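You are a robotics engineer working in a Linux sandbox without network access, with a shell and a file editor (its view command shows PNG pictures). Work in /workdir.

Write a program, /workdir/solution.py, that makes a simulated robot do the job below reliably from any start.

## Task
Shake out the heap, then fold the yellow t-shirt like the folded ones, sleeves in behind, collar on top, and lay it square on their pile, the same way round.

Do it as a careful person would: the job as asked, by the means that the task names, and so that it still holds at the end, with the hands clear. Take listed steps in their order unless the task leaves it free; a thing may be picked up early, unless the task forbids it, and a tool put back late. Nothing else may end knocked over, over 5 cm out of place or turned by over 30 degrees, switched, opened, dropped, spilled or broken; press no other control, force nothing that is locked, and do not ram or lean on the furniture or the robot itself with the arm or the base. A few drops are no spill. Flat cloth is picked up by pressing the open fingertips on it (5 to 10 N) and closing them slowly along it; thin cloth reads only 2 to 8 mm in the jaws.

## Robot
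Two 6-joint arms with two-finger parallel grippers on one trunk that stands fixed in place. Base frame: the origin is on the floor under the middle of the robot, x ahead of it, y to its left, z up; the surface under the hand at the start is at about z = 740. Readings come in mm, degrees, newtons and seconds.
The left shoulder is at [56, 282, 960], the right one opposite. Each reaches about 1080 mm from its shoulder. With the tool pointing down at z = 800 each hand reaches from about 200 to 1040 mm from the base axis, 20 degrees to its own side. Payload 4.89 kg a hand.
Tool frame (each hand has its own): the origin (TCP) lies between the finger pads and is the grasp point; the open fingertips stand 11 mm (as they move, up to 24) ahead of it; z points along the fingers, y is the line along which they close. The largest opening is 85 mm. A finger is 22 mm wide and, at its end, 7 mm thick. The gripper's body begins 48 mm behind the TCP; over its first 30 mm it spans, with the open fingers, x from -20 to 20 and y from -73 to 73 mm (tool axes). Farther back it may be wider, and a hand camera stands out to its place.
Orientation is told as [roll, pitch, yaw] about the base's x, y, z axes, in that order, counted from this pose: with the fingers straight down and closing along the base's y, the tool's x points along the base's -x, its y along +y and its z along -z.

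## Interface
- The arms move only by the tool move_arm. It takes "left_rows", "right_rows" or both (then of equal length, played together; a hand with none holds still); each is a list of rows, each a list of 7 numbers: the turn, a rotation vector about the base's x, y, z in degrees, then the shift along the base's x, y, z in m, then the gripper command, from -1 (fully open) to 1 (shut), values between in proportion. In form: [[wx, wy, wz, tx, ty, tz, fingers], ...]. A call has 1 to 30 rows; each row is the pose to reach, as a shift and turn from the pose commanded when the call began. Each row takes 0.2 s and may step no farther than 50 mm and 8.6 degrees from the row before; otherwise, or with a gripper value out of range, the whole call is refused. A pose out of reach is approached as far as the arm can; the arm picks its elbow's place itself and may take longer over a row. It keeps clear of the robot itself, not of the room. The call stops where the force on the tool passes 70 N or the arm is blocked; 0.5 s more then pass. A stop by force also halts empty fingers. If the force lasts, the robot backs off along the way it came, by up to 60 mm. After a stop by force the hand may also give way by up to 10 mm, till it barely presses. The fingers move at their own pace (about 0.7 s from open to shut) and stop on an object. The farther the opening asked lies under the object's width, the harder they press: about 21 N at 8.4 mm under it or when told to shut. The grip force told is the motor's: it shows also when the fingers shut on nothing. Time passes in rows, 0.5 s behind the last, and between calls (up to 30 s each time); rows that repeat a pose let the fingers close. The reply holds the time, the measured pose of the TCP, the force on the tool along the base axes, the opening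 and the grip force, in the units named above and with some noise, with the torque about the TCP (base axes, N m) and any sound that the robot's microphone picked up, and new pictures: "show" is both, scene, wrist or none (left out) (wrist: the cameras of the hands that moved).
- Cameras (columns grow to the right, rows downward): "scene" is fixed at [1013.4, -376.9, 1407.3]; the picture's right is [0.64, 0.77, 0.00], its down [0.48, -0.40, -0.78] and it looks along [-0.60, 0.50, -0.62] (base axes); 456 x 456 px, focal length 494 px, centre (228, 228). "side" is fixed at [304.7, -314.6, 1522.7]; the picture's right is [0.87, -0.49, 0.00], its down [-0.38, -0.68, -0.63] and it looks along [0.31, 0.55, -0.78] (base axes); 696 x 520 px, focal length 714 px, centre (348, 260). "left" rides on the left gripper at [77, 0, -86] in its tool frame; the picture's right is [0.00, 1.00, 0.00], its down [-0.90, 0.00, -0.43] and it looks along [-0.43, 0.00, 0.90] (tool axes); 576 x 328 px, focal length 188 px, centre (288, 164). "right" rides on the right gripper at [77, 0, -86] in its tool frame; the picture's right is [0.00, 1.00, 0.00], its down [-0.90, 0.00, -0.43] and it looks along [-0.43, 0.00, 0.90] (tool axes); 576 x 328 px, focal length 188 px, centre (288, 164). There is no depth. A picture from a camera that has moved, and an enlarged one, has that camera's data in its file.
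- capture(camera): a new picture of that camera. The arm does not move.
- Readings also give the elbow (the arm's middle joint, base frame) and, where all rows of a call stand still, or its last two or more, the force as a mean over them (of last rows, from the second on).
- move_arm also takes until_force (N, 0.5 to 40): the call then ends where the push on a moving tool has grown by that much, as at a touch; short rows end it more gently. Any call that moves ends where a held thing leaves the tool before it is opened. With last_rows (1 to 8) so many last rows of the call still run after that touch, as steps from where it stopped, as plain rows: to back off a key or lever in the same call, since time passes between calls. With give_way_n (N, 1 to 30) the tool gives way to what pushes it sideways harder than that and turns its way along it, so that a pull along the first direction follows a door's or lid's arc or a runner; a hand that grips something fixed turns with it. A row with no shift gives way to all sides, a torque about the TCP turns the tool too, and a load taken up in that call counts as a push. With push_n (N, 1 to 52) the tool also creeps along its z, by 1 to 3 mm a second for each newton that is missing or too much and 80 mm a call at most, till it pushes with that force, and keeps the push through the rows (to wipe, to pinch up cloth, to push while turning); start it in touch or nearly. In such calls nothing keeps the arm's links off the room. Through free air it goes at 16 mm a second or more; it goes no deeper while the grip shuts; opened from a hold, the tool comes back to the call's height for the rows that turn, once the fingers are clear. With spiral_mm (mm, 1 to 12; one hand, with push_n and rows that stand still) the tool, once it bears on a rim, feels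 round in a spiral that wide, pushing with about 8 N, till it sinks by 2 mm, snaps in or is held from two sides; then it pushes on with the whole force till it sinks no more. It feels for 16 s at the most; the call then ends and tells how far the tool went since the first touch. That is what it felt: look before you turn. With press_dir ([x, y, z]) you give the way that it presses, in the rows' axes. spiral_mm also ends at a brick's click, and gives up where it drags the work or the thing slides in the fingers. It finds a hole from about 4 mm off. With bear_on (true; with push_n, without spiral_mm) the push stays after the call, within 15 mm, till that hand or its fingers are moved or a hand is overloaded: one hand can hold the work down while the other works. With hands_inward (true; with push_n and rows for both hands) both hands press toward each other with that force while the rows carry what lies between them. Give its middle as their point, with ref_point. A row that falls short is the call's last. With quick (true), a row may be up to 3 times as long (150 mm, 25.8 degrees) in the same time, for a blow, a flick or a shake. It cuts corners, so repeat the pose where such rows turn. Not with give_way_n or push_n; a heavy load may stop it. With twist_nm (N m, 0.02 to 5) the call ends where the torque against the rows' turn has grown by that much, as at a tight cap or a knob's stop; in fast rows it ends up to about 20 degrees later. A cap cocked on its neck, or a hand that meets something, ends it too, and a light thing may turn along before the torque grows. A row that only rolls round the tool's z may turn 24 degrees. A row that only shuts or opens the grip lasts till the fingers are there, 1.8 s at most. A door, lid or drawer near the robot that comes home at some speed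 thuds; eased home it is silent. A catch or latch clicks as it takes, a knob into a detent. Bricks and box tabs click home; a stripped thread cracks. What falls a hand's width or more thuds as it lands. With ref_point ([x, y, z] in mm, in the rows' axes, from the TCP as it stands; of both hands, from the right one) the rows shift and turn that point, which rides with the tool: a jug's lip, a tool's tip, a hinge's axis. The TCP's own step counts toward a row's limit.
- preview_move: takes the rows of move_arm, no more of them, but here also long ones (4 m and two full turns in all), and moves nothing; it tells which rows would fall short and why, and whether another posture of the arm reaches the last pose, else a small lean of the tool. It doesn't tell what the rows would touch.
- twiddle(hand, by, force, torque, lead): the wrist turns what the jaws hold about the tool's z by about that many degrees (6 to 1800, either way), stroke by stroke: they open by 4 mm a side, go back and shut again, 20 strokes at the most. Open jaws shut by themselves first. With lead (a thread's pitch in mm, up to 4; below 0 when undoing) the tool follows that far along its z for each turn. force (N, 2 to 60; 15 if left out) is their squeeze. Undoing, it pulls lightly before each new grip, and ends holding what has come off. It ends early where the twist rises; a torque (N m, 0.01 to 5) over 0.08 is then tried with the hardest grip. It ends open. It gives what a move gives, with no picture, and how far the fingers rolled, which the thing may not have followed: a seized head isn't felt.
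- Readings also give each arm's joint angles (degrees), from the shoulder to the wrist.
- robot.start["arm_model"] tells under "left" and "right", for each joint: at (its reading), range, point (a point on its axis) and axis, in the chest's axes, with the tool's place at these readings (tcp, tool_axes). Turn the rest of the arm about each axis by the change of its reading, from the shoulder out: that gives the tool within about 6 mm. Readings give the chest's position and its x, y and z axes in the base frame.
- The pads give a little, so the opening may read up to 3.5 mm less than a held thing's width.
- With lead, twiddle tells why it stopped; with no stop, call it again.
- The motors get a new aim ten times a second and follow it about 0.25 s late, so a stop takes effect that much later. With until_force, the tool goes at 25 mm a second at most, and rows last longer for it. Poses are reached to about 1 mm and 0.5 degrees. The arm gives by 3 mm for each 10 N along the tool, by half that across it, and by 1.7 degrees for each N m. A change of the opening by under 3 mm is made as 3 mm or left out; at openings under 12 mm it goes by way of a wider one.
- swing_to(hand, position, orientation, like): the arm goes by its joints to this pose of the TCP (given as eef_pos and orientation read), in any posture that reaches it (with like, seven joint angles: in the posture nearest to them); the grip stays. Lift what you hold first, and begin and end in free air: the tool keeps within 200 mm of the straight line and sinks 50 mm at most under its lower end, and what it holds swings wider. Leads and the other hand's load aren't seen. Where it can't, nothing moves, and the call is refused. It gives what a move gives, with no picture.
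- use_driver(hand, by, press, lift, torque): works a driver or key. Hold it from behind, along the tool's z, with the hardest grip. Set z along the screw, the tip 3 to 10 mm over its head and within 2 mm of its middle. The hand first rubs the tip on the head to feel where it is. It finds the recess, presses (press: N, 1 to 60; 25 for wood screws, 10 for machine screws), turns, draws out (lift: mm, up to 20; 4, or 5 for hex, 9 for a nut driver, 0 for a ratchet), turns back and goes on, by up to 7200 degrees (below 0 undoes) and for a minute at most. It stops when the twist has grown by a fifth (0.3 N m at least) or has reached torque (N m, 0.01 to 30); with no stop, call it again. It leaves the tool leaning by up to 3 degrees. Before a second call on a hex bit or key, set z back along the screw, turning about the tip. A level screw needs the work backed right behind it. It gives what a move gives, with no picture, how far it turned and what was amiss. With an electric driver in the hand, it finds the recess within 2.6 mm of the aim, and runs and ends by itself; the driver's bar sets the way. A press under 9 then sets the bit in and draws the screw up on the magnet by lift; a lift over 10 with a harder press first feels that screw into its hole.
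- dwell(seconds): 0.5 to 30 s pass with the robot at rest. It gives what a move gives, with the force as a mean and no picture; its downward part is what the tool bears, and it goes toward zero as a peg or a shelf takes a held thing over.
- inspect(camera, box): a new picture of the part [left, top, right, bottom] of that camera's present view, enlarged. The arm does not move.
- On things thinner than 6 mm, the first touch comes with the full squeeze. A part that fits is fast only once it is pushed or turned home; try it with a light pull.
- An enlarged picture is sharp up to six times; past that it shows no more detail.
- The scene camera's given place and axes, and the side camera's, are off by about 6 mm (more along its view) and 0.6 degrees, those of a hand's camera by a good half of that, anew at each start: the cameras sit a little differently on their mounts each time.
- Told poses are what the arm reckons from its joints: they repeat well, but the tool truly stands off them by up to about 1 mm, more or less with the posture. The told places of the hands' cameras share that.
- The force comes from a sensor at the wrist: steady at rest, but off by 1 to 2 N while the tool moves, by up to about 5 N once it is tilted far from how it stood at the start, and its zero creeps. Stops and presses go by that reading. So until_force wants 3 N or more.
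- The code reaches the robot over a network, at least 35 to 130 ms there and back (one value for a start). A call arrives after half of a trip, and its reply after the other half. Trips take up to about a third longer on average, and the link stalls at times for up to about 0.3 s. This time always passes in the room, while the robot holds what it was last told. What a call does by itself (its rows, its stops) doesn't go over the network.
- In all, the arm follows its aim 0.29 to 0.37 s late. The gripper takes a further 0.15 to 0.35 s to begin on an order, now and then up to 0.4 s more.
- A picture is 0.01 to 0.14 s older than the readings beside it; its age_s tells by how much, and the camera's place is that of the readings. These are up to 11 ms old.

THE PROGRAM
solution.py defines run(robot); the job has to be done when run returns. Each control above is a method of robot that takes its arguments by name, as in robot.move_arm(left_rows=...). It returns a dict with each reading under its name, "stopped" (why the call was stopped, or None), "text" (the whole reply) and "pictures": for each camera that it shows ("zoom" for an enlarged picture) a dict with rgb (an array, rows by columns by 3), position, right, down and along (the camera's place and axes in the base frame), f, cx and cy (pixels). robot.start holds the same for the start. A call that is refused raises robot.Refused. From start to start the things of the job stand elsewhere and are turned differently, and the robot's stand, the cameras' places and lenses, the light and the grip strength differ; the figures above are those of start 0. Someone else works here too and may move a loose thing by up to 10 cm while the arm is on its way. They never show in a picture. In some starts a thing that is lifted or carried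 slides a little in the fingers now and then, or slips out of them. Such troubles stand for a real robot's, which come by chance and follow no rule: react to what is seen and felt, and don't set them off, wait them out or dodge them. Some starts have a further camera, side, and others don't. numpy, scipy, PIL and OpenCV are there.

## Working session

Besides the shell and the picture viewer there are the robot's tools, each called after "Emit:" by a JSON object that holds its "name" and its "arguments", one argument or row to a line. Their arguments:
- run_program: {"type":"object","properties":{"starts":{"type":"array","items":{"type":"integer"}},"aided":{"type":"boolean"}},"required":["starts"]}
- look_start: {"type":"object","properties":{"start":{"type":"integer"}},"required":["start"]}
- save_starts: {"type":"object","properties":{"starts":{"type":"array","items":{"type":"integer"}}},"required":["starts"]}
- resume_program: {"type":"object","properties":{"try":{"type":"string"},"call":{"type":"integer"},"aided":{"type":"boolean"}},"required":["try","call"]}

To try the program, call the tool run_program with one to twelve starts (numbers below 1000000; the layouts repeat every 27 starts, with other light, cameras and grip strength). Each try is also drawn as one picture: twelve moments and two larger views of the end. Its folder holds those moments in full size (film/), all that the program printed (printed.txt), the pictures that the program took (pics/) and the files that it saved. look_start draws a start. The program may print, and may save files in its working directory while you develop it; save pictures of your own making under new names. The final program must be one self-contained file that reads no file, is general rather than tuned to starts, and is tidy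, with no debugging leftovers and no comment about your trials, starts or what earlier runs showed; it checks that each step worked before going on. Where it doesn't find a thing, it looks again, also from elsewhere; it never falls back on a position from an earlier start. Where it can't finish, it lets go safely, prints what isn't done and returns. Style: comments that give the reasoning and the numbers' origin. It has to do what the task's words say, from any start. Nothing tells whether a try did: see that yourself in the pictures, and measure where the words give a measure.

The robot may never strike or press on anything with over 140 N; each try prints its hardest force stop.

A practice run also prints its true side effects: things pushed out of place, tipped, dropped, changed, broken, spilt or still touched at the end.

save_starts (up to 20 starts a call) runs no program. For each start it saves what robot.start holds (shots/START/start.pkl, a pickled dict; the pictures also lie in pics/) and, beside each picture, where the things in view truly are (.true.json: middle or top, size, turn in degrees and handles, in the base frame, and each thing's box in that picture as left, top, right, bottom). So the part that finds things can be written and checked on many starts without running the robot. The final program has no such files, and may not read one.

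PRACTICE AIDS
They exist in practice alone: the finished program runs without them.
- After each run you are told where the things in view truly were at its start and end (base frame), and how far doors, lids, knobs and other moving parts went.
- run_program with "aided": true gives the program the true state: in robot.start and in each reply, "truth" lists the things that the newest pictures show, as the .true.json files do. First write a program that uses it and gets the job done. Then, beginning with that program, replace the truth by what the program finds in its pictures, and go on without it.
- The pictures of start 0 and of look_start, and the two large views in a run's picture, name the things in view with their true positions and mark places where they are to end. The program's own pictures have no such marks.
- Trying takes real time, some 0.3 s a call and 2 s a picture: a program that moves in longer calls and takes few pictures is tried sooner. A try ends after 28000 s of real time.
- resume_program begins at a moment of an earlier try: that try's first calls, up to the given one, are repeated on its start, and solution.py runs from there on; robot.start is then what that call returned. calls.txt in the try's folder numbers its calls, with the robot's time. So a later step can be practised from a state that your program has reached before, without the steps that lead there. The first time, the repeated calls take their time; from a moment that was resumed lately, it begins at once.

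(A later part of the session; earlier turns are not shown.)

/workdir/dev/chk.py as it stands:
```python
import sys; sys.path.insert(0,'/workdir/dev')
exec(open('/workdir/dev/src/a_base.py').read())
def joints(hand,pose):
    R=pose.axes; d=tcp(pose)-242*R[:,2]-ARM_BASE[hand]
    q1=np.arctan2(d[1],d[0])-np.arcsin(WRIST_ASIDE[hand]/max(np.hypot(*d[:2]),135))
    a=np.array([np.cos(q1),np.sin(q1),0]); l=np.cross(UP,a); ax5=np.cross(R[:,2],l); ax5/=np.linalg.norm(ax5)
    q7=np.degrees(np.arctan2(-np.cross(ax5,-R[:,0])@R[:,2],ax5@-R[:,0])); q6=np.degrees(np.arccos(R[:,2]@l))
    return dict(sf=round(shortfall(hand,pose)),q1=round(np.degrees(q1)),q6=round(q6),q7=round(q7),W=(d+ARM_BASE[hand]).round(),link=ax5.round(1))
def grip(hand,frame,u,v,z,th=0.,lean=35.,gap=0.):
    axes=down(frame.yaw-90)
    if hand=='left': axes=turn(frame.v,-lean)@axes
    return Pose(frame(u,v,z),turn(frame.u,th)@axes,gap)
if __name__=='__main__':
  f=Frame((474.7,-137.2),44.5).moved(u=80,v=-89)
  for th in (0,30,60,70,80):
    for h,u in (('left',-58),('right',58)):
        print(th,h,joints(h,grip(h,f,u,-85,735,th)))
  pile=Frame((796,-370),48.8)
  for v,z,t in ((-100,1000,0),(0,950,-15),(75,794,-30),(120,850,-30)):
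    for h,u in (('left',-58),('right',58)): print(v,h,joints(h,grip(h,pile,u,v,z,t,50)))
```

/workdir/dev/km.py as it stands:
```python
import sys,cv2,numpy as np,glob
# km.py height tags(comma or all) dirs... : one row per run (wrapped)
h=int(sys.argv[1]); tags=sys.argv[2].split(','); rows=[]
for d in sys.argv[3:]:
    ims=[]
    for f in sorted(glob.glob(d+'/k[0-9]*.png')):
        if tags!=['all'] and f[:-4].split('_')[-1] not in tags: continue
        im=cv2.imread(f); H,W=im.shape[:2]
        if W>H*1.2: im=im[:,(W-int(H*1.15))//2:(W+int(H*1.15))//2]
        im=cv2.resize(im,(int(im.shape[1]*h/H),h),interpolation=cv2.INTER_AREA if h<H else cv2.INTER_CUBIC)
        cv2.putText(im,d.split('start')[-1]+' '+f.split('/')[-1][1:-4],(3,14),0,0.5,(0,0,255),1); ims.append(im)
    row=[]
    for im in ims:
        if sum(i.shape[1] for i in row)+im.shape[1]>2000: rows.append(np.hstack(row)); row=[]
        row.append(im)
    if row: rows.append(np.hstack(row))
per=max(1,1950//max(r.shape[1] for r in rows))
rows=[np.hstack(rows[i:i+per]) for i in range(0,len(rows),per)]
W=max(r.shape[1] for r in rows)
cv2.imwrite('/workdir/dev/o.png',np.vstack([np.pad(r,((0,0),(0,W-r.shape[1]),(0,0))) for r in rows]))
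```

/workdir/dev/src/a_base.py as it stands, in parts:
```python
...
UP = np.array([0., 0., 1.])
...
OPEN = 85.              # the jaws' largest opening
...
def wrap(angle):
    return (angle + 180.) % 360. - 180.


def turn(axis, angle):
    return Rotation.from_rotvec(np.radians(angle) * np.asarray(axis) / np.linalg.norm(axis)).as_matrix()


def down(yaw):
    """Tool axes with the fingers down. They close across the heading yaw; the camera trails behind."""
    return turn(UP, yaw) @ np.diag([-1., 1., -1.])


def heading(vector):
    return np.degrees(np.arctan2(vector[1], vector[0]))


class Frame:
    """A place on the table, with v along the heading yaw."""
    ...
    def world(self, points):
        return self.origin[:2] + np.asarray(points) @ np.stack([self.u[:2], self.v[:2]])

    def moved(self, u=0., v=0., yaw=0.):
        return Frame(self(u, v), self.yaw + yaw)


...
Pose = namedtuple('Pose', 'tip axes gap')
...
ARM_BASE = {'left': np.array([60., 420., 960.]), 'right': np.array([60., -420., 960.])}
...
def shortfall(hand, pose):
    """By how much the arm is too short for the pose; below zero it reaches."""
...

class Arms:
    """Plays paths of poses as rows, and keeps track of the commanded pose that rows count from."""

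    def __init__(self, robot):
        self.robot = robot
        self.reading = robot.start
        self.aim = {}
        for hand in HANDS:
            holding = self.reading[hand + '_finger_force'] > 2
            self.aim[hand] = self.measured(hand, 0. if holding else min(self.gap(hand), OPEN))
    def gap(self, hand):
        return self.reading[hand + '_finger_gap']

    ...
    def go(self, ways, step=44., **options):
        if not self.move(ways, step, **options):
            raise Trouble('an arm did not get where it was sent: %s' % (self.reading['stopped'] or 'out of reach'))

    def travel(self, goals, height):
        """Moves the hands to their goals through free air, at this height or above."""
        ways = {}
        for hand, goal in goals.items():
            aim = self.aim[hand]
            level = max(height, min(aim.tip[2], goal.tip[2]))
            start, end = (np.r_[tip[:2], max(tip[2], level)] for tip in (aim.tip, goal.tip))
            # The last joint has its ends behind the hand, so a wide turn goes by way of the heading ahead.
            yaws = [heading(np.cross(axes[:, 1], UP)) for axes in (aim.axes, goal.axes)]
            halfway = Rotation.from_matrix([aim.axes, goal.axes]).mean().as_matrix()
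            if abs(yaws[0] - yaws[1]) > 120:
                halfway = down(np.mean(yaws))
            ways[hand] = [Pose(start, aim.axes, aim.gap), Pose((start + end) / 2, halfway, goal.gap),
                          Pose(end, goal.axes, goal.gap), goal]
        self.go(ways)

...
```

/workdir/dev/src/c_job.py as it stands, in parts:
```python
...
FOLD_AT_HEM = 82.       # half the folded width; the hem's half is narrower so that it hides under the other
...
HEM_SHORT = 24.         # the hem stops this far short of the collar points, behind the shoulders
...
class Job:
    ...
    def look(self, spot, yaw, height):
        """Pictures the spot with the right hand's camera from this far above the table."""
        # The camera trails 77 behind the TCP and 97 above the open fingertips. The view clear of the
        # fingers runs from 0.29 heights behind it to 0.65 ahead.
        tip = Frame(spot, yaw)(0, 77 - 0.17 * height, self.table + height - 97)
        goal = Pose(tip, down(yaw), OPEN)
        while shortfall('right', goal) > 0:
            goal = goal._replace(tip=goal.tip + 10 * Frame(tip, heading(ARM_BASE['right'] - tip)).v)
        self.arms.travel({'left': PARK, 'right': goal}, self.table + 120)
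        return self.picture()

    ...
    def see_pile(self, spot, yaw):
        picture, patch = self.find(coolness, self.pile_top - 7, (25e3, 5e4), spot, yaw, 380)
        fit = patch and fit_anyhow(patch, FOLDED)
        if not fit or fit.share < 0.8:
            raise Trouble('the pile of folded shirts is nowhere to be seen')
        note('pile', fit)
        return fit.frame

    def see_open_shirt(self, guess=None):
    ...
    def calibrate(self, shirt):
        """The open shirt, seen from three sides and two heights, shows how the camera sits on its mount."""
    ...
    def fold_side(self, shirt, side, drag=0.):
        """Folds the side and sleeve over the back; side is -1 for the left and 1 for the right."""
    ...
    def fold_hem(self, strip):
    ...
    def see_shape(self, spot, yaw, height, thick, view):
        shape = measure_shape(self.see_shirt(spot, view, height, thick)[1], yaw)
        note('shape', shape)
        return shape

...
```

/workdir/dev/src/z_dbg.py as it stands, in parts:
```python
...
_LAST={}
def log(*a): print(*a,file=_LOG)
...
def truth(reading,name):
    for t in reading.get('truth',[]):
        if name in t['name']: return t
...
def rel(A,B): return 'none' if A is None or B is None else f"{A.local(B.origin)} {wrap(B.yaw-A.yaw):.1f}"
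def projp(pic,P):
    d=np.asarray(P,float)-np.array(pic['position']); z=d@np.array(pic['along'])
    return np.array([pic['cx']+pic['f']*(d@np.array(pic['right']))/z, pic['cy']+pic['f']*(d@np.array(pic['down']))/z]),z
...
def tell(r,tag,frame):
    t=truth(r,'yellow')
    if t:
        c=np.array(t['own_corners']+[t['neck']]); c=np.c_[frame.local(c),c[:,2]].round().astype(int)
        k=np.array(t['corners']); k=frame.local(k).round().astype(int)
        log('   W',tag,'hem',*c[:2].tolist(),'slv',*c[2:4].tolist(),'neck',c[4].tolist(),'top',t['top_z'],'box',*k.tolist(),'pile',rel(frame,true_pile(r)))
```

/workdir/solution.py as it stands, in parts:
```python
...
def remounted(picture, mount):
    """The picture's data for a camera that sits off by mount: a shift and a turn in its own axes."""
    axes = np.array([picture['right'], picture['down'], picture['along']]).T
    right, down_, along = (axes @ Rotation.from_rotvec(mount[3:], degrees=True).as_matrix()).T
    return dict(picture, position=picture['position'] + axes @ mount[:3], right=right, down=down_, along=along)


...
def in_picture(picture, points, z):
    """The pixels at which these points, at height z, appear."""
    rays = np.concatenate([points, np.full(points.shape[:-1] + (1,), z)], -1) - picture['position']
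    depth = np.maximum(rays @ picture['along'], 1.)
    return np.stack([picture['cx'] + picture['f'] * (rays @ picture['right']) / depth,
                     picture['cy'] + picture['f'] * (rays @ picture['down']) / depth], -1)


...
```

View /workdir/dev/o.png

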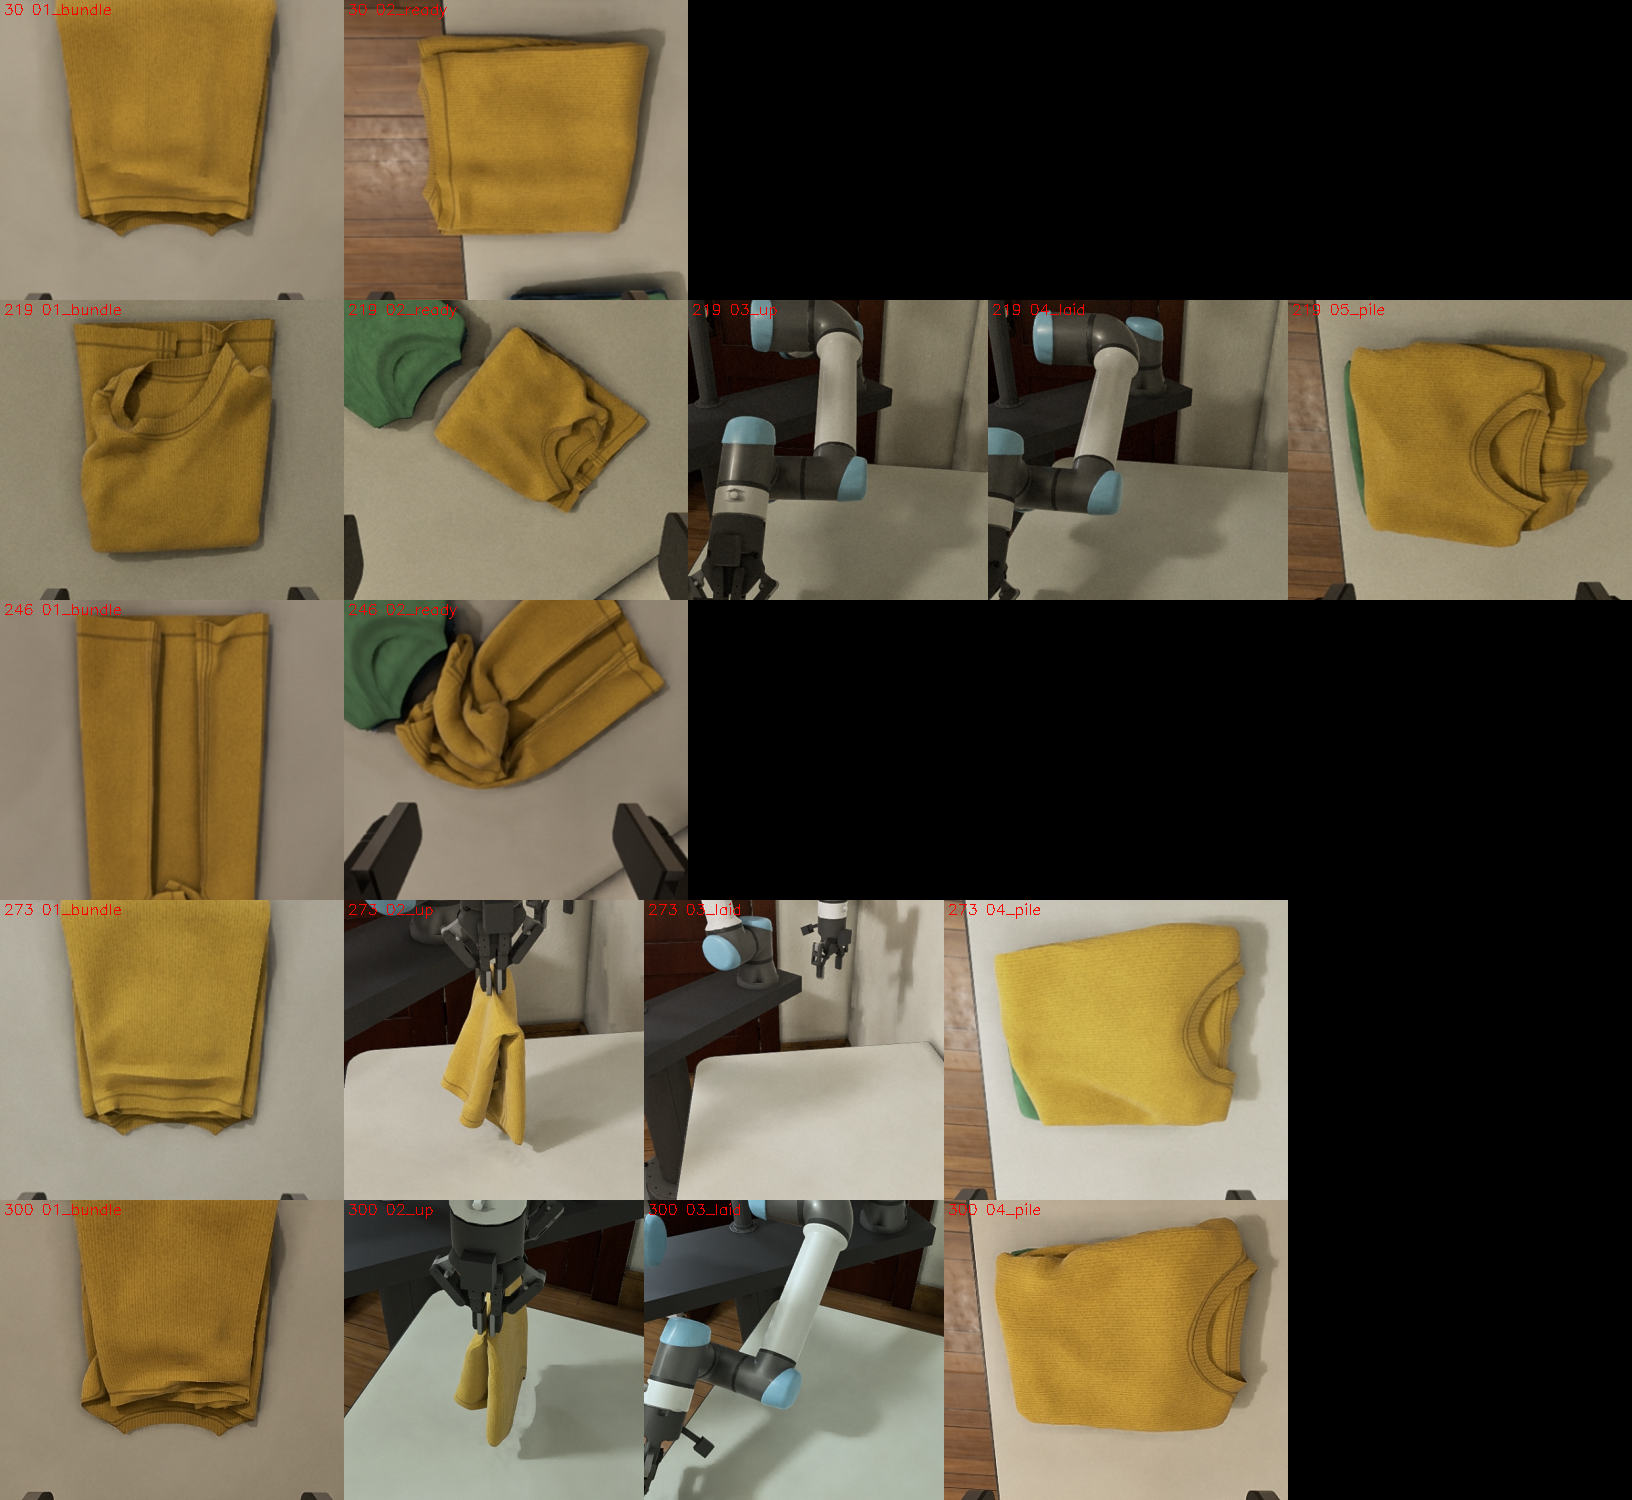

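```bash
cd /workdir && python3 - <<'E'
s=open('dev/src/a_base.py').read()
s=s.replace('''class Arms:
    """Plays''','''def within_reach(hand, pose):
    """The pose, drawn back towards the arm's base as far as it has to be."""
    inward = Frame(pose.tip, heading(ARM_BASE[hand] - pose.tip)).v
    for _ in range(100):
        if shortfall(hand, pose) <= 0:
            break
        pose = pose._replace(tip=pose.tip + 5 * inward)
    return pose


class Arms:
    """Plays''')
s=s.replace('''            ways[hand] = [Pose(start, aim.axes, aim.gap), Pose((start + end) / 2, halfway, goal.gap),
                          Pose(end, goal.axes, goal.gap), goal]
''','''            way = [Pose(start, aim.axes, aim.gap), Pose((start + end) / 2, halfway, goal.gap),
                   Pose(end, goal.axes, goal.gap)]
            ways[hand] = [within_reach(hand, pose) for pose in way] + [goal]
''')
open('dev/src/a_base.py','w').write(s)
s=open('dev/src/c_job.py').read()
s=s.replace('''        goal = Pose(tip, down(yaw), OPEN)
        while shortfall('right', goal) > 0:
            goal = goal._replace(tip=goal.tip + 10 * Frame(tip, heading(ARM_BASE['right'] - tip)).v)
''','''        goal = within_reach('right', Pose(tip, down(yaw), OPEN))
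''')
open('dev/src/c_job.py','w').write(s)
E
cat >> dev/src/z_dbg.py <<'E'
import os,re
def start_no():
    m=re.search(r'start(\d+)',os.getcwd()); return int(m.group(1)) if m else None
def left_eye(P,hd,dist,pitch=68):
    """pose of the left hand from which its camera sees P, looking along heading hd"""
    F=Frame(P,hd); axes=turn(F.u,pitch)@down(hd)
    ray=turn(F.u,pitch+8)@-UP
    cam=np.asarray(P,float)-dist*ray
    return Pose(cam-77*axes[:,0]+(86+11)*axes[:,2],axes,OPEN)
def watch_left(job,tag,P,frame,size=340):
    r=job.robot.capture(camera='left'); pic=r['pictures']['left']
    uv,z=projp(pic,P); q=size/2*pic['f']/z; H,W=pic['rgb'].shape[:2]
    q=min(q,H/2-1); x=np.clip(uv[0],q,W-q); y=np.clip(uv[1],q,H-q)
    z=job.robot.inspect(camera='left',box=[int(x-q),int(y-q),int(x+q),int(y+q)])['pictures']['zoom']
    _LAST['n']=_LAST.get('n',0)+1
    cv2.imwrite(f"k{_LAST['n']:02d}_{tag}.png",z['rgb'][::-1,::-1,::-1])
    tell(r,tag,frame)
def topview(job,tag,pic,frame,z,half=160):
    g=np.arange(-half,half,0.5); P=frame.world(np.stack(np.meshgrid(g,-g),-1))
    im=cv2.remap(pic['rgb'][:,:,::-1],in_picture(pic,P,z).astype('f4')-0.5,None,cv2.INTER_CUBIC)
    for m,c in ((0,(255,0,0)),(25,(0,0,255)),(-25,(0,0,255))):
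        cv2.rectangle(im,(int(2*(half-94.5-m)),int(2*(half-114.5-m))),(int(2*(half+94.5+m)),int(2*(half+114.5+m))),c,1)
    _LAST['n']=_LAST.get('n',0)+1
    cv2.imwrite(f"k{_LAST['n']:02d}_{tag}.png",im)
def zoomed_top(job,tag,frame,z,size=340):
    pic=_LAST['r']['pictures']['right']; uv,d=projp(pic,frame(0,0,z)); q=size/2*pic['f']/d*1.15; H,W=pic['rgb'].shape[:2]
    q=min(q,H/2-1); x=np.clip(uv[0],q,W-q); y=np.clip(uv[1],q,H-q)
    zp=job.robot.inspect(camera='right',box=[int(x-q),int(y-q),int(x+q),int(y+q)])['pictures']['zoom']
    topview(job,tag,remounted(zp,job.mount),frame,z)
E
cat > dev/src/t5.py <<'E'
B=dict(hem=80,short=14,depth=28,arc=70,land=125,tip=58)
VARS=[dict(hem=76),{},dict(hem=84),dict(depth=40),dict(depth=20),dict(arc=0),dict(arc=130),dict(land=105),dict(tip=30),dict(tip=75),dict(hem=84,depth=40),dict(hem=76,depth=40)]
def pinch2(self,grips,gap,push):
    def poses(gaps, lift=0.):
        return {hand: [Pose(pose.tip + outward * now / 2 + lift * UP, pose.axes, now) for now in gaps]
                for hand, (pose, outward) in grips.items()}
    self.arms.travel({hand: way[0] for hand, way in poses([gap], 50).items()}, self.table + 70)
    self.arms.go(poses([gap], 6), step=20)
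    self.arms.go(poses([gap] * 4 + list(np.linspace(gap, 0, 9)[1:]) + [0, 0], 6), push_n=push, press_dir=[0, 0, -1])
    return all(self.arms.gap(hand) > 1.8 for hand in grips)
def run(robot):
    try: run_(robot)
    except Exception as e:
        import traceback; log(traceback.format_exc()); print('EXC',repr(e)[:100])
def hold(f,v,z,tip=0.,gap=0.): return Pose(f(0,v,z),turn(f.u,tip)@down(f.yaw-90),gap)
def run_(robot):
    global FOLD_AT_HEM,HEM_SHORT
    n=start_no(); V={**B,**VARS[(n//27-1)%len(VARS)]}
    log('# V',VARS[(n//27-1)%len(VARS)]); FOLD_AT_HEM=V['hem']; HEM_SHORT=V['short']
    self=Job(robot); top=self.pile_top=780.; arms=self.arms; T=self.table
    shirt = self.see_open_shirt().frame
    self.calibrate(shirt)
    pile = self.see_pile(None, 0.)
    shirt = self.see_open_shirt(shirt).frame
    shirt = self.fold_side(shirt, -1, 65)
    shirt = self.fold_side(shirt, 1)
    strip = self.see_shape(shirt(0, 225), shirt.yaw, 380, 6, shirt.yaw + 90)
    frame = self.fold_hem(strip)
    bundle = self.see_shape(frame(0, 335), frame.yaw, 340, 10, frame.yaw+90)
    zoomed_top(self,'bundle',bundle.frame.moved(v=114),T+10)
    f=bundle.frame.moved(yaw=180); d=V['depth']; L=bundle.length
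    log('# pinched',pinch2(self,{'right':(hold(f,-d,T+12),f.v)},d+27,8))
    H=L-d+25
    arms.go({'right':[within_reach('right',hold(f,-d-V['arc']*(1-np.cos(a)),T+6+(H+55)*np.sin(a))) for a in np.linspace(0,np.pi/2,12)[1:]]})
    a=arms.aim['right'].tip; b=pile(0,V['land'],top+H+15); y0=f.yaw; by=wrap(pile.yaw-90)-wrap(f.yaw-90)
    arms.go({'right':[within_reach('right',hold(Frame(a+p*(b-a),y0+p*by),0,a[2]+p*(b-a)[2],15*p)) for p in np.linspace(0,1,26)[1:]]})
    eye=left_eye(pile(0,40,880),pile.yaw-75,420)
    arms.go({'left':[eye]})
    watch_left(self,'hang',pile(0,V['land'],top+120),pile)
    e=-114+d-6; t=V['tip']; l=V['land']
    way=[(l-5,H-20,20),(l+(e-l)*0.35,0.66*H,20+(t-20)*0.25),(l+(e-l)*0.76,0.31*H,20+(t-20)*0.65),(e,14,t)]
    arms.go({'right':[hold(pile,v,top+z,tt) for v,z,tt in way[:2]]},step=22)
    watch_left(self,'mid',pile(0,60,top+70),pile)
    arms.go({'right':[hold(pile,v,top+z,tt) for v,z,tt in way[2:]]},step=22)
    watch_left(self,'laid',pile(0,0,top+20),pile)
    p=arms.aim['right']; upward=turn(pile.u,t)@pile.v; g=26.
    o=Pose(p.tip+upward*g/2*0.8,p.axes,g)
    arms.go({'right':[Pose(p.tip+upward*x/2*0.8,p.axes,x) for x in (8,17,g,g)]+[o._replace(tip=o.tip-(d+12)*pile.v+6*UP),o._replace(tip=o.tip-(d+30)*pile.v+60*UP)]},step=14)
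    watch_left(self,'free',pile(0,0,top+20),pile,280)
    laid = self.see_shape(pile.origin, pile.yaw, 380, self.pile_top + 10 - self.table, pile.yaw - 90)
    zoomed_top(self,'pile',pile,top+10)
    tell(_LAST['r'],'end',pile); log('# laid rel',rel(pile,laid.frame)); log('# full',truth(_LAST['r'],'yellow'))
E
cat dev/src/{a_base,b_vision,c_job,z_dbg,t5}.py > solution.py; python3 - <<'E'
import os; os.chdir('/tmp')
exec(open('/workdir/dev/chk.py').read().split("if __name__")[0]); exec(open('/workdir/solution.py').read())
pile=Frame((796,-370),48.8); e=left_eye(pile(0,40,880),pile.yaw-75,420); print(e.tip,joints('left',e))
E
```

```text
[ 563.3 -212.4 1016.7] {'sf': -250, 'q1': -48, 'q6': 70, 'q7': 9, 'W': array([ 353., -109., 1111.]), 'link': array([ 0.3, -0.3,  0.9])}
```

Emit:
{"name": "run_program", "arguments": {
  "starts": [30,57,84,111,138,165,192,219,246,273,300,327],
  "aided": true
}}

```text
start 30: the program ran to its end; ended at 113 s after 58 calls; force stops 0; side effects: none; picture: runs/021_start30/film.png
truly, at the start (base frame, mm): yellow t-shirt middle [643.0, 23.0, 742.0], its own corners (two of the hem, then the upper outer ends) [[591.0, -257.0, 742.0], [361.0, -16.0, 742.0], [552.0, 285.0, 743.0], [900.0, -80.0, 743.0]], the middle of its top edge [790.0, 163.0, 742.0], 100% lying open; folded green t-shirt middle [796.0, -370.0, 771.0], turned -42.0 degrees; folded blue t-shirt middle [809.0, -365.0, 750.0], turned -44.0 degrees
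truly, at the end (base frame, mm): yellow t-shirt middle [813.0, -349.0, 802.0], its own corners (two of the hem, then the upper outer ends) [[827.0, -275.0, 788.0], [864.0, -349.0, 787.0], [847.0, -268.0, 793.0], [870.0, -306.0, 783.0]], the middle of its top edge [881.0, -276.0, 784.0], 23% lying open; folded green t-shirt middle [796.0, -370.0, 771.0], turned -42.0 degrees; folded blue t-shirt middle [809.0, -365.0, 750.0], turned -44.0 degrees

start 57: the program ran to its end; ended at 117 s after 60 calls; force stops 0; side effects: none; picture: runs/021_start57/film.png
truly, at the start (base frame, mm): yellow t-shirt middle [643.0, 23.0, 742.0], its own corners (two of the hem, then the upper outer ends) [[591.0, -257.0, 742.0], [361.0, -16.0, 742.0], [552.0, 285.0, 743.0], [900.0, -80.0, 743.0]], the middle of its top edge [790.0, 163.0, 742.0], 100% lying open; folded green t-shirt middle [796.0, -370.0, 771.0], turned -42.0 degrees; folded blue t-shirt middle [809.0, -365.0, 750.0], turned -44.0 degrees
truly, at the end (base frame, mm): yellow t-shirt middle [804.0, -363.0, 799.0], its own corners (two of the hem, then the upper outer ends) [[823.0, -301.0, 788.0], [900.0, -380.0, 783.0], [860.0, -293.0, 783.0], [843.0, -352.0, 789.0]], the middle of its top edge [888.0, -293.0, 780.0], 27% lying open; folded green t-shirt middle [796.0, -370.0, 771.0], turned -42.0 degrees; folded blue t-shirt middle [809.0, -365.0, 750.0], turned -44.0 degrees

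start 84: the program ran to its end; ended at 109 s after 58 calls; force stops 0; side effects: none; picture: runs/021_start84/film.png
truly, at the start (base frame, mm): yellow t-shirt middle [643.0, 23.0, 742.0], its own corners (two of the hem, then the upper outer ends) [[591.0, -257.0, 742.0], [361.0, -16.0, 742.0], [552.0, 285.0, 743.0], [900.0, -80.0, 743.0]], the middle of its top edge [790.0, 163.0, 742.0], 100% lying open; folded green t-shirt middle [796.0, -370.0, 771.0], turned -42.0 degrees; folded blue t-shirt middle [809.0, -365.0, 750.0], turned -44.0 degrees
truly, at the end (base frame, mm): yellow t-shirt middle [809.0, -357.0, 803.0], its own corners (two of the hem, then the upper outer ends) [[832.0, -309.0, 783.0], [903.0, -366.0, 792.0], [820.0, -287.0, 807.0], [861.0, -322.0, 782.0]], the middle of its top edge [877.0, -289.0, 780.0], 24% lying open; folded green t-shirt middle [796.0, -370.0, 771.0], turned -42.0 degrees; folded blue t-shirt middle [809.0, -365.0, 750.0], turned -44.0 degrees

start 111: the program ran to its end; ended at 35 s after 19 calls; force stops 0; side effects: kid tee is still touched; picture: runs/021_start111/film.png
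truly, at the start (base frame, mm): yellow t-shirt middle [643.0, 23.0, 742.0], its own corners (two of the hem, then the upper outer ends) [[591.0, -257.0, 742.0], [361.0, -16.0, 742.0], [552.0, 285.0, 743.0], [900.0, -80.0, 743.0]], the middle of its top edge [790.0, 163.0, 742.0], 100% lying open; folded green t-shirt middle [796.0, -370.0, 771.0], turned -42.0 degrees; folded blue t-shirt middle [809.0, -365.0, 750.0], turned -44.0 degrees
truly, at the end (base frame, mm): yellow t-shirt middle [643.0, 23.0, 742.0], its own corners (two of the hem, then the upper outer ends) [[589.0, -257.0, 742.0], [368.0, -20.0, 746.0], [575.0, 261.0, 742.0], [900.0, -80.0, 743.0]], the middle of its top edge [790.0, 163.0, 742.0], 100% lying open
EXC Trouble('the fingers did not get hold of the cloth')

start 138: the program ran to its end; ended at 110 s after 56 calls; force stops 0; side effects: none; picture: runs/021_start138/film.png
truly, at the start (base frame, mm): yellow t-shirt middle [643.0, 23.0, 742.0], its own corners (two of the hem, then the upper outer ends) [[591.0, -257.0, 742.0], [361.0, -16.0, 742.0], [552.0, 285.0, 743.0], [900.0, -80.0, 743.0]], the middle of its top edge [790.0, 163.0, 742.0], 100% lying open; folded green t-shirt middle [796.0, -370.0, 771.0], turned -42.0 degrees; folded blue t-shirt middle [809.0, -365.0, 750.0], turned -44.0 degrees
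truly, at the end (base frame, mm): yellow t-shirt middle [807.0, -358.0, 801.0], its own corners (two of the hem, then the upper outer ends) [[795.0, -284.0, 795.0], [873.0, -363.0, 783.0], [839.0, -286.0, 789.0], [852.0, -281.0, 783.0]], the middle of its top edge [875.0, -294.0, 783.0], 24% lying open; folded green t-shirt middle [796.0, -370.0, 771.0], turned -42.0 degrees; folded blue t-shirt middle [809.0, -365.0, 750.0], turned -44.0 degrees

start 165: the program ran to its end; ended at 113 s after 58 calls; force stops 0; side effects: none; picture: runs/021_start165/film.png
truly, at the start (base frame, mm): yellow t-shirt middle [643.0, 23.0, 742.0], its own corners (two of the hem, then the upper outer ends) [[591.0, -257.0, 742.0], [361.0, -16.0, 742.0], [552.0, 285.0, 743.0], [900.0, -80.0, 743.0]], the middle of its top edge [790.0, 163.0, 742.0], 100% lying open; folded green t-shirt middle [796.0, -370.0, 771.0], turned -42.0 degrees; folded blue t-shirt middle [809.0, -365.0, 750.0], turned -44.0 degrees
truly, at the end (base frame, mm): yellow t-shirt middle [809.0, -352.0, 802.0], its own corners (two of the hem, then the upper outer ends) [[812.0, -290.0, 783.0], [864.0, -364.0, 783.0], [850.0, -276.0, 792.0], [865.0, -270.0, 775.0]], the middle of its top edge [883.0, -290.0, 784.0], 25% lying open; folded green t-shirt middle [796.0, -370.0, 771.0], turned -42.0 degrees; folded blue t-shirt middle [809.0, -365.0, 750.0], turned -44.0 degrees

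start 192: the program ran to its end; ended at 111 s after 58 calls; force stops 0; side effects: none; picture: runs/021_start192/film.png
truly, at the start (base frame, mm): yellow t-shirt middle [643.0, 23.0, 742.0], its own corners (two of the hem, then the upper outer ends) [[591.0, -257.0, 742.0], [361.0, -16.0, 742.0], [552.0, 285.0, 743.0], [900.0, -80.0, 743.0]], the middle of its top edge [790.0, 163.0, 742.0], 100% lying open; folded green t-shirt middle [796.0, -370.0, 771.0], turned -42.0 degrees; folded blue t-shirt middle [809.0, -365.0, 750.0], turned -44.0 degrees
truly, at the end (base frame, mm): yellow t-shirt middle [790.0, -366.0, 801.0], its own corners (two of the hem, then the upper outer ends) [[834.0, -308.0, 786.0], [860.0, -360.0, 795.0], [798.0, -315.0, 808.0], [836.0, -345.0, 805.0]], the middle of its top edge [855.0, -297.0, 799.0], 24% lying open; folded green t-shirt middle [796.0, -370.0, 771.0], turned -42.0 degrees; folded blue t-shirt middle [809.0, -365.0, 750.0], turned -44.0 degrees

start 219: the program ran to its end; ended at 113 s after 58 calls; force stops 0; side effects: none; picture: runs/021_start219/film.png
truly, at the start (base frame, mm): yellow t-shirt middle [643.0, 23.0, 742.0], its own corners (two of the hem, then the upper outer ends) [[591.0, -257.0, 742.0], [361.0, -16.0, 742.0], [552.0, 285.0, 743.0], [900.0, -80.0, 743.0]], the middle of its top edge [790.0, 163.0, 742.0], 100% lying open; folded green t-shirt middle [796.0, -370.0, 771.0], turned -42.0 degrees; folded blue t-shirt middle [809.0, -365.0, 750.0], turned -44.0 degrees
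truly, at the end (base frame, mm): yellow t-shirt middle [810.0, -354.0, 803.0], its own corners (two of the hem, then the upper outer ends) [[795.0, -267.0, 796.0], [862.0, -383.0, 783.0], [844.0, -285.0, 788.0], [846.0, -311.0, 782.0]], the middle of its top edge [868.0, -290.0, 785.0], 25% lying open; folded green t-shirt middle [796.0, -370.0, 771.0], turned -42.0 degrees; folded blue t-shirt middle [809.0, -365.0, 750.0], turned -44.0 degrees

start 246: the program ran to its end; ended at 112 s after 58 calls; force stops 0; side effects: none; picture: runs/021_start246/film.png
truly, at the start (base frame, mm): yellow t-shirt middle [643.0, 23.0, 742.0], its own corners (two of the hem, then the upper outer ends) [[591.0, -257.0, 742.0], [361.0, -16.0, 742.0], [552.0, 285.0, 743.0], [900.0, -80.0, 743.0]], the middle of its top edge [790.0, 163.0, 742.0], 100% lying open; folded green t-shirt middle [796.0, -370.0, 771.0], turned -42.0 degrees; folded blue t-shirt middle [809.0, -365.0, 750.0], turned -44.0 degrees
truly, at the end (base frame, mm): yellow t-shirt middle [810.0, -350.0, 801.0], its own corners (two of the hem, then the upper outer ends) [[814.0, -288.0, 783.0], [869.0, -378.0, 795.0], [853.0, -284.0, 795.0], [848.0, -295.0, 783.0]], the middle of its top edge [893.0, -297.0, 781.0], 25% lying open; folded green t-shirt middle [796.0, -370.0, 771.0], turned -42.0 degrees; folded blue t-shirt middle [809.0, -365.0, 750.0], turned -44.0 degrees

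start 273: the program ran to its end; ended at 109 s after 58 calls; force stops 0; side effects: none; picture: runs/021_start273/film.png
truly, at the start (base frame, mm): yellow t-shirt middle [643.0, 23.0, 742.0], its own corners (two of the hem, then the upper outer ends) [[591.0, -257.0, 742.0], [361.0, -16.0, 742.0], [552.0, 285.0, 743.0], [900.0, -80.0, 743.0]], the middle of its top edge [790.0, 163.0, 742.0], 100% lying open; folded green t-shirt middle [796.0, -370.0, 771.0], turned -42.0 degrees; folded blue t-shirt middle [809.0, -365.0, 750.0], turned -44.0 degrees
truly, at the end (base frame, mm): yellow t-shirt middle [805.0, -354.0, 804.0], its own corners (two of the hem, then the upper outer ends) [[783.0, -290.0, 783.0], [830.0, -350.0, 783.0], [835.0, -280.0, 790.0], [863.0, -316.0, 783.0]], the middle of its top edge [883.0, -293.0, 784.0], 23% lying open; folded green t-shirt middle [796.0, -370.0, 771.0], turned -42.0 degrees; folded blue t-shirt middle [809.0, -365.0, 750.0], turned -44.0 degrees

start 300: the program ran to its end; ended at 115 s after 58 calls; force stops 0; side effects: none; picture: runs/021_start300/film.png
truly, at the start (base frame, mm): yellow t-shirt middle [643.0, 23.0, 742.0], its own corners (two of the hem, then the upper outer ends) [[591.0, -257.0, 742.0], [361.0, -16.0, 742.0], [552.0, 285.0, 743.0], [900.0, -80.0, 743.0]], the middle of its top edge [790.0, 163.0, 742.0], 100% lying open; folded green t-shirt middle [796.0, -370.0, 771.0], turned -42.0 degrees; folded blue t-shirt middle [809.0, -365.0, 750.0], turned -44.0 degrees
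truly, at the end (base frame, mm): yellow t-shirt middle [794.0, -368.0, 800.0], its own corners (two of the hem, then the upper outer ends) [[815.0, -283.0, 785.0], [866.0, -342.0, 788.0], [786.0, -311.0, 806.0], [840.0, -351.0, 796.0]], the middle of its top edge [868.0, -289.0, 789.0], 26% lying open; folded green t-shirt middle [796.0, -370.0, 771.0], turned -42.0 degrees; folded blue t-shirt middle [809.0, -365.0, 750.0], turned -44.0 degrees

start 327: the program ran to its end; ended at 115 s after 58 calls; force stops 0; side effects: none; picture: runs/021_start327/film.png
truly, at the start (base frame, mm): yellow t-shirt middle [643.0, 23.0, 742.0], its own corners (two of the hem, then the upper outer ends) [[591.0, -257.0, 742.0], [361.0, -16.0, 742.0], [552.0, 285.0, 743.0], [900.0, -80.0, 743.0]], the middle of its top edge [790.0, 163.0, 742.0], 100% lying open; folded green t-shirt middle [796.0, -370.0, 771.0], turned -42.0 degrees; folded blue t-shirt middle [809.0, -365.0, 750.0], turned -44.0 degrees
truly, at the end (base frame, mm): yellow t-shirt middle [802.0, -358.0, 800.0], its own corners (two of the hem, then the upper outer ends) [[830.0, -289.0, 793.0], [844.0, -329.0, 789.0], [809.0, -293.0, 818.0], [845.0, -345.0, 795.0]], the middle of its top edge [876.0, -286.0, 778.0], 25% lying open; folded green t-shirt middle [796.0, -370.0, 771.0], turned -42.0 degrees; folded blue t-shirt middle [809.0, -365.0, 750.0], turned -44.0 degrees
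```

```bash
cd /workdir; cat > dev/sm.sh <<'E'
#!/bin/bash
for d in "$@"; do echo "== ${d##*start} $(grep '# V' $d/log.txt | cut -c5-) $(grep 'laid rel' $d/log.txt | cut -c11-) $(grep '# shape' $d/log.txt | tail -1 | sed 's/.*length/length/')"; grep -E 'W end' $d/log.txt | cut -c10-200; done
E
chmod +x dev/sm.sh; dev/sm.sh runs/021_start{30,57,84,138,165,192,219,246,273,300,327}; grep full runs/021_start300/log.txt; grep push_n runs/021_start111/log.txt | cut -c1-250; python3 dev/km.py 270 hang,mid,laid,free,pile runs/021_start{57,165,192,300,327}
```

```text
== 30 {'hem': 76}  [-10.7 -87.7] -7.1 length=233.74 widths=[146.8 172.6] bulge=3.43)
hem [-39, 93, 788] [38, 62, 787] slv [-29, 111, 793] [14, 98, 783] neck [2, 128, 784] top 834.0 box [-78, -52] [26, -88] [107, 119] [-67, 134] pile [0.3 1.1] -0.7
== 57 {}  [  -0.9 -105.5] -2.3 length=242.18 widths=[178.4 189.7] bulge=7.74)
hem [-26, 70, 788] [84, 61, 783] slv [-3, 100, 783] [23, 45, 789] neck [18, 119, 780] top 826.0 box [-83, 117] [-91, -87] [80, -74] [75, 124] pile [-1.1  0.3] -1.2
== 84 {'hem': 84}  [  3.3 -99.8] 1.9 length=239.54 widths=[164.2 187. ] bulge=16.91)
hem [-13, 70, 783] [78, 73, 792] slv [-36, 79, 807] [18, 79, 782] neck [8, 114, 780] top 832.0 box [-96, 113] [-47, -82] [75, -71] [56, 122] pile [0.  0.1] -1.1
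== 138 {'depth': 20}  [   1.6 -104.7] -1.3 length=236.61 widths=[155.5 191.4] bulge=7.17)
hem [-58, 65, 795] [53, 57, 783] slv [-23, 92, 789] [-17, 104, 783] neck [9, 110, 783] top 832.0 box [-87, 115] [-64, -75] [77, -73] [66, 122] pile [-0.2  0.7] -0.7
== 165 {'arc': 0}  [   6.4 -101.5] 3.2 length=246.91 widths=[154.2 175.7] bulge=17.95)
hem [-41, 72, 783] [47, 51, 783] slv [-22, 108, 792] [-14, 122, 775] neck [12, 119, 784] top 834.0 box [-91, 123] [-47, -87] [61, -72] [68, 126] pile [-0.6  1.3] -0.8
== 192 {'arc': 130}  [  -2.  -104.8] 2.0 length=231.25 widths=[175.4 177. ] bulge=7.87)
hem [-11, 71, 786] [42, 49, 795] slv [-34, 43, 808] [14, 45, 805] neck [-3, 93, 799] top 837.0 box [-80, 106] [-79, -92] [76, -73] [56, 113] pile [ 0.3 -0.3] -1.2
== 219 {'land': 105}  [  4.  -99.7] 1.0 length=244.28 widths=[166.7 161.1] bulge=27.52)
hem [-68, 78, 796] [59, 34, 783] slv [-19, 97, 788] [0, 78, 782] neck [3, 109, 785] top 835.0 box [-80, 119] [-73, -74] [80, -62] [53, 130] pile [0.5 1. ] -1.2
== 246 {'tip': 30}  [  2.2 -98.4] 2.3 length=246.09 widths=[170.4 171.4] bulge=3.40)
hem [-39, 74, 783] [62, 43, 795] slv [-12, 103, 795] [-9, 92, 783] neck [27, 120, 781] top 836.0 box [-71, 127] [-84, -56] [75, -75] [70, 127] pile [1.8 0.8] -0.7
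== 273 {'tip': 75}  [  5.5 -96.6] 3.1 length=242.26 widths=[150.1 176.6] bulge=4.29)
hem [-63, 52, 783] [12, 38, 783] slv [-31, 94, 790] [14, 85, 783] neck [14, 116, 784] top 835.0 box [-90, 113] [-69, -69] [63, -63] [70, 125] pile [-0.6  0.3] -0.8
== 300 {'hem': 84, 'depth': 40}  [   4.2 -104.4] 1.2 length=224.43 widths=[186.8 182. ] bulge=1.98)
hem [-44, 81, 785] [34, 70, 788] slv [-47, 41, 806] [20, 46, 796] neck [0, 111, 789] top 827.0 box [-82, 108] [-90, -88] [88, -89] [66, 114] pile [-0.9  2.7] -1.0
== 327 {'hem': 76, 'depth': 40}  [   1.9 -100.9] 1.1 length=237.71 widths=[174.5 176.5] bulge=1.50)
hem [-27, 84, 793] [10, 63, 789] slv [-40, 68, 818] [21, 52, 795] neck [6, 117, 778] top 830.0 box [-79, 121] [-79, -79] [72, -90] [81, 110] pile [0.3 0.8] -1.2
# full {'name': 'yellow t-shirt', 'centre': [794.0, -368.0, 800.0], 'corners': [[804.0, -237.0, 786.0], [669.0, -380.0, 795.0], [803.0, -497.0, 790.0], [919.0, -330.0, 782.0]], 'top_z': 827.0, 'own_corners': [[815.0, -283.0, 785.0], [866.0, -342.0, 788.0], [786.0, -311.0, 806.0], [840.0, -351.0, 796.0]], 'lies_open': 0.26, 'neck': [868.0, -289.0, 789.0]}
  [  60r  34.6s] n=12 ok=True {'push_n': 6, 'press_dir': [0, 0, -1]} | r tip [397.4 -20.2 741.6] miss 4.5 F [-1.3 -0.9  7.9] g 0.0/20.7 sf -392 | l tip [561.5 246.4 742.2] miss 3.9 F [-0.3  0.8  6.8] g 3.6/12.1 sf -387
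```

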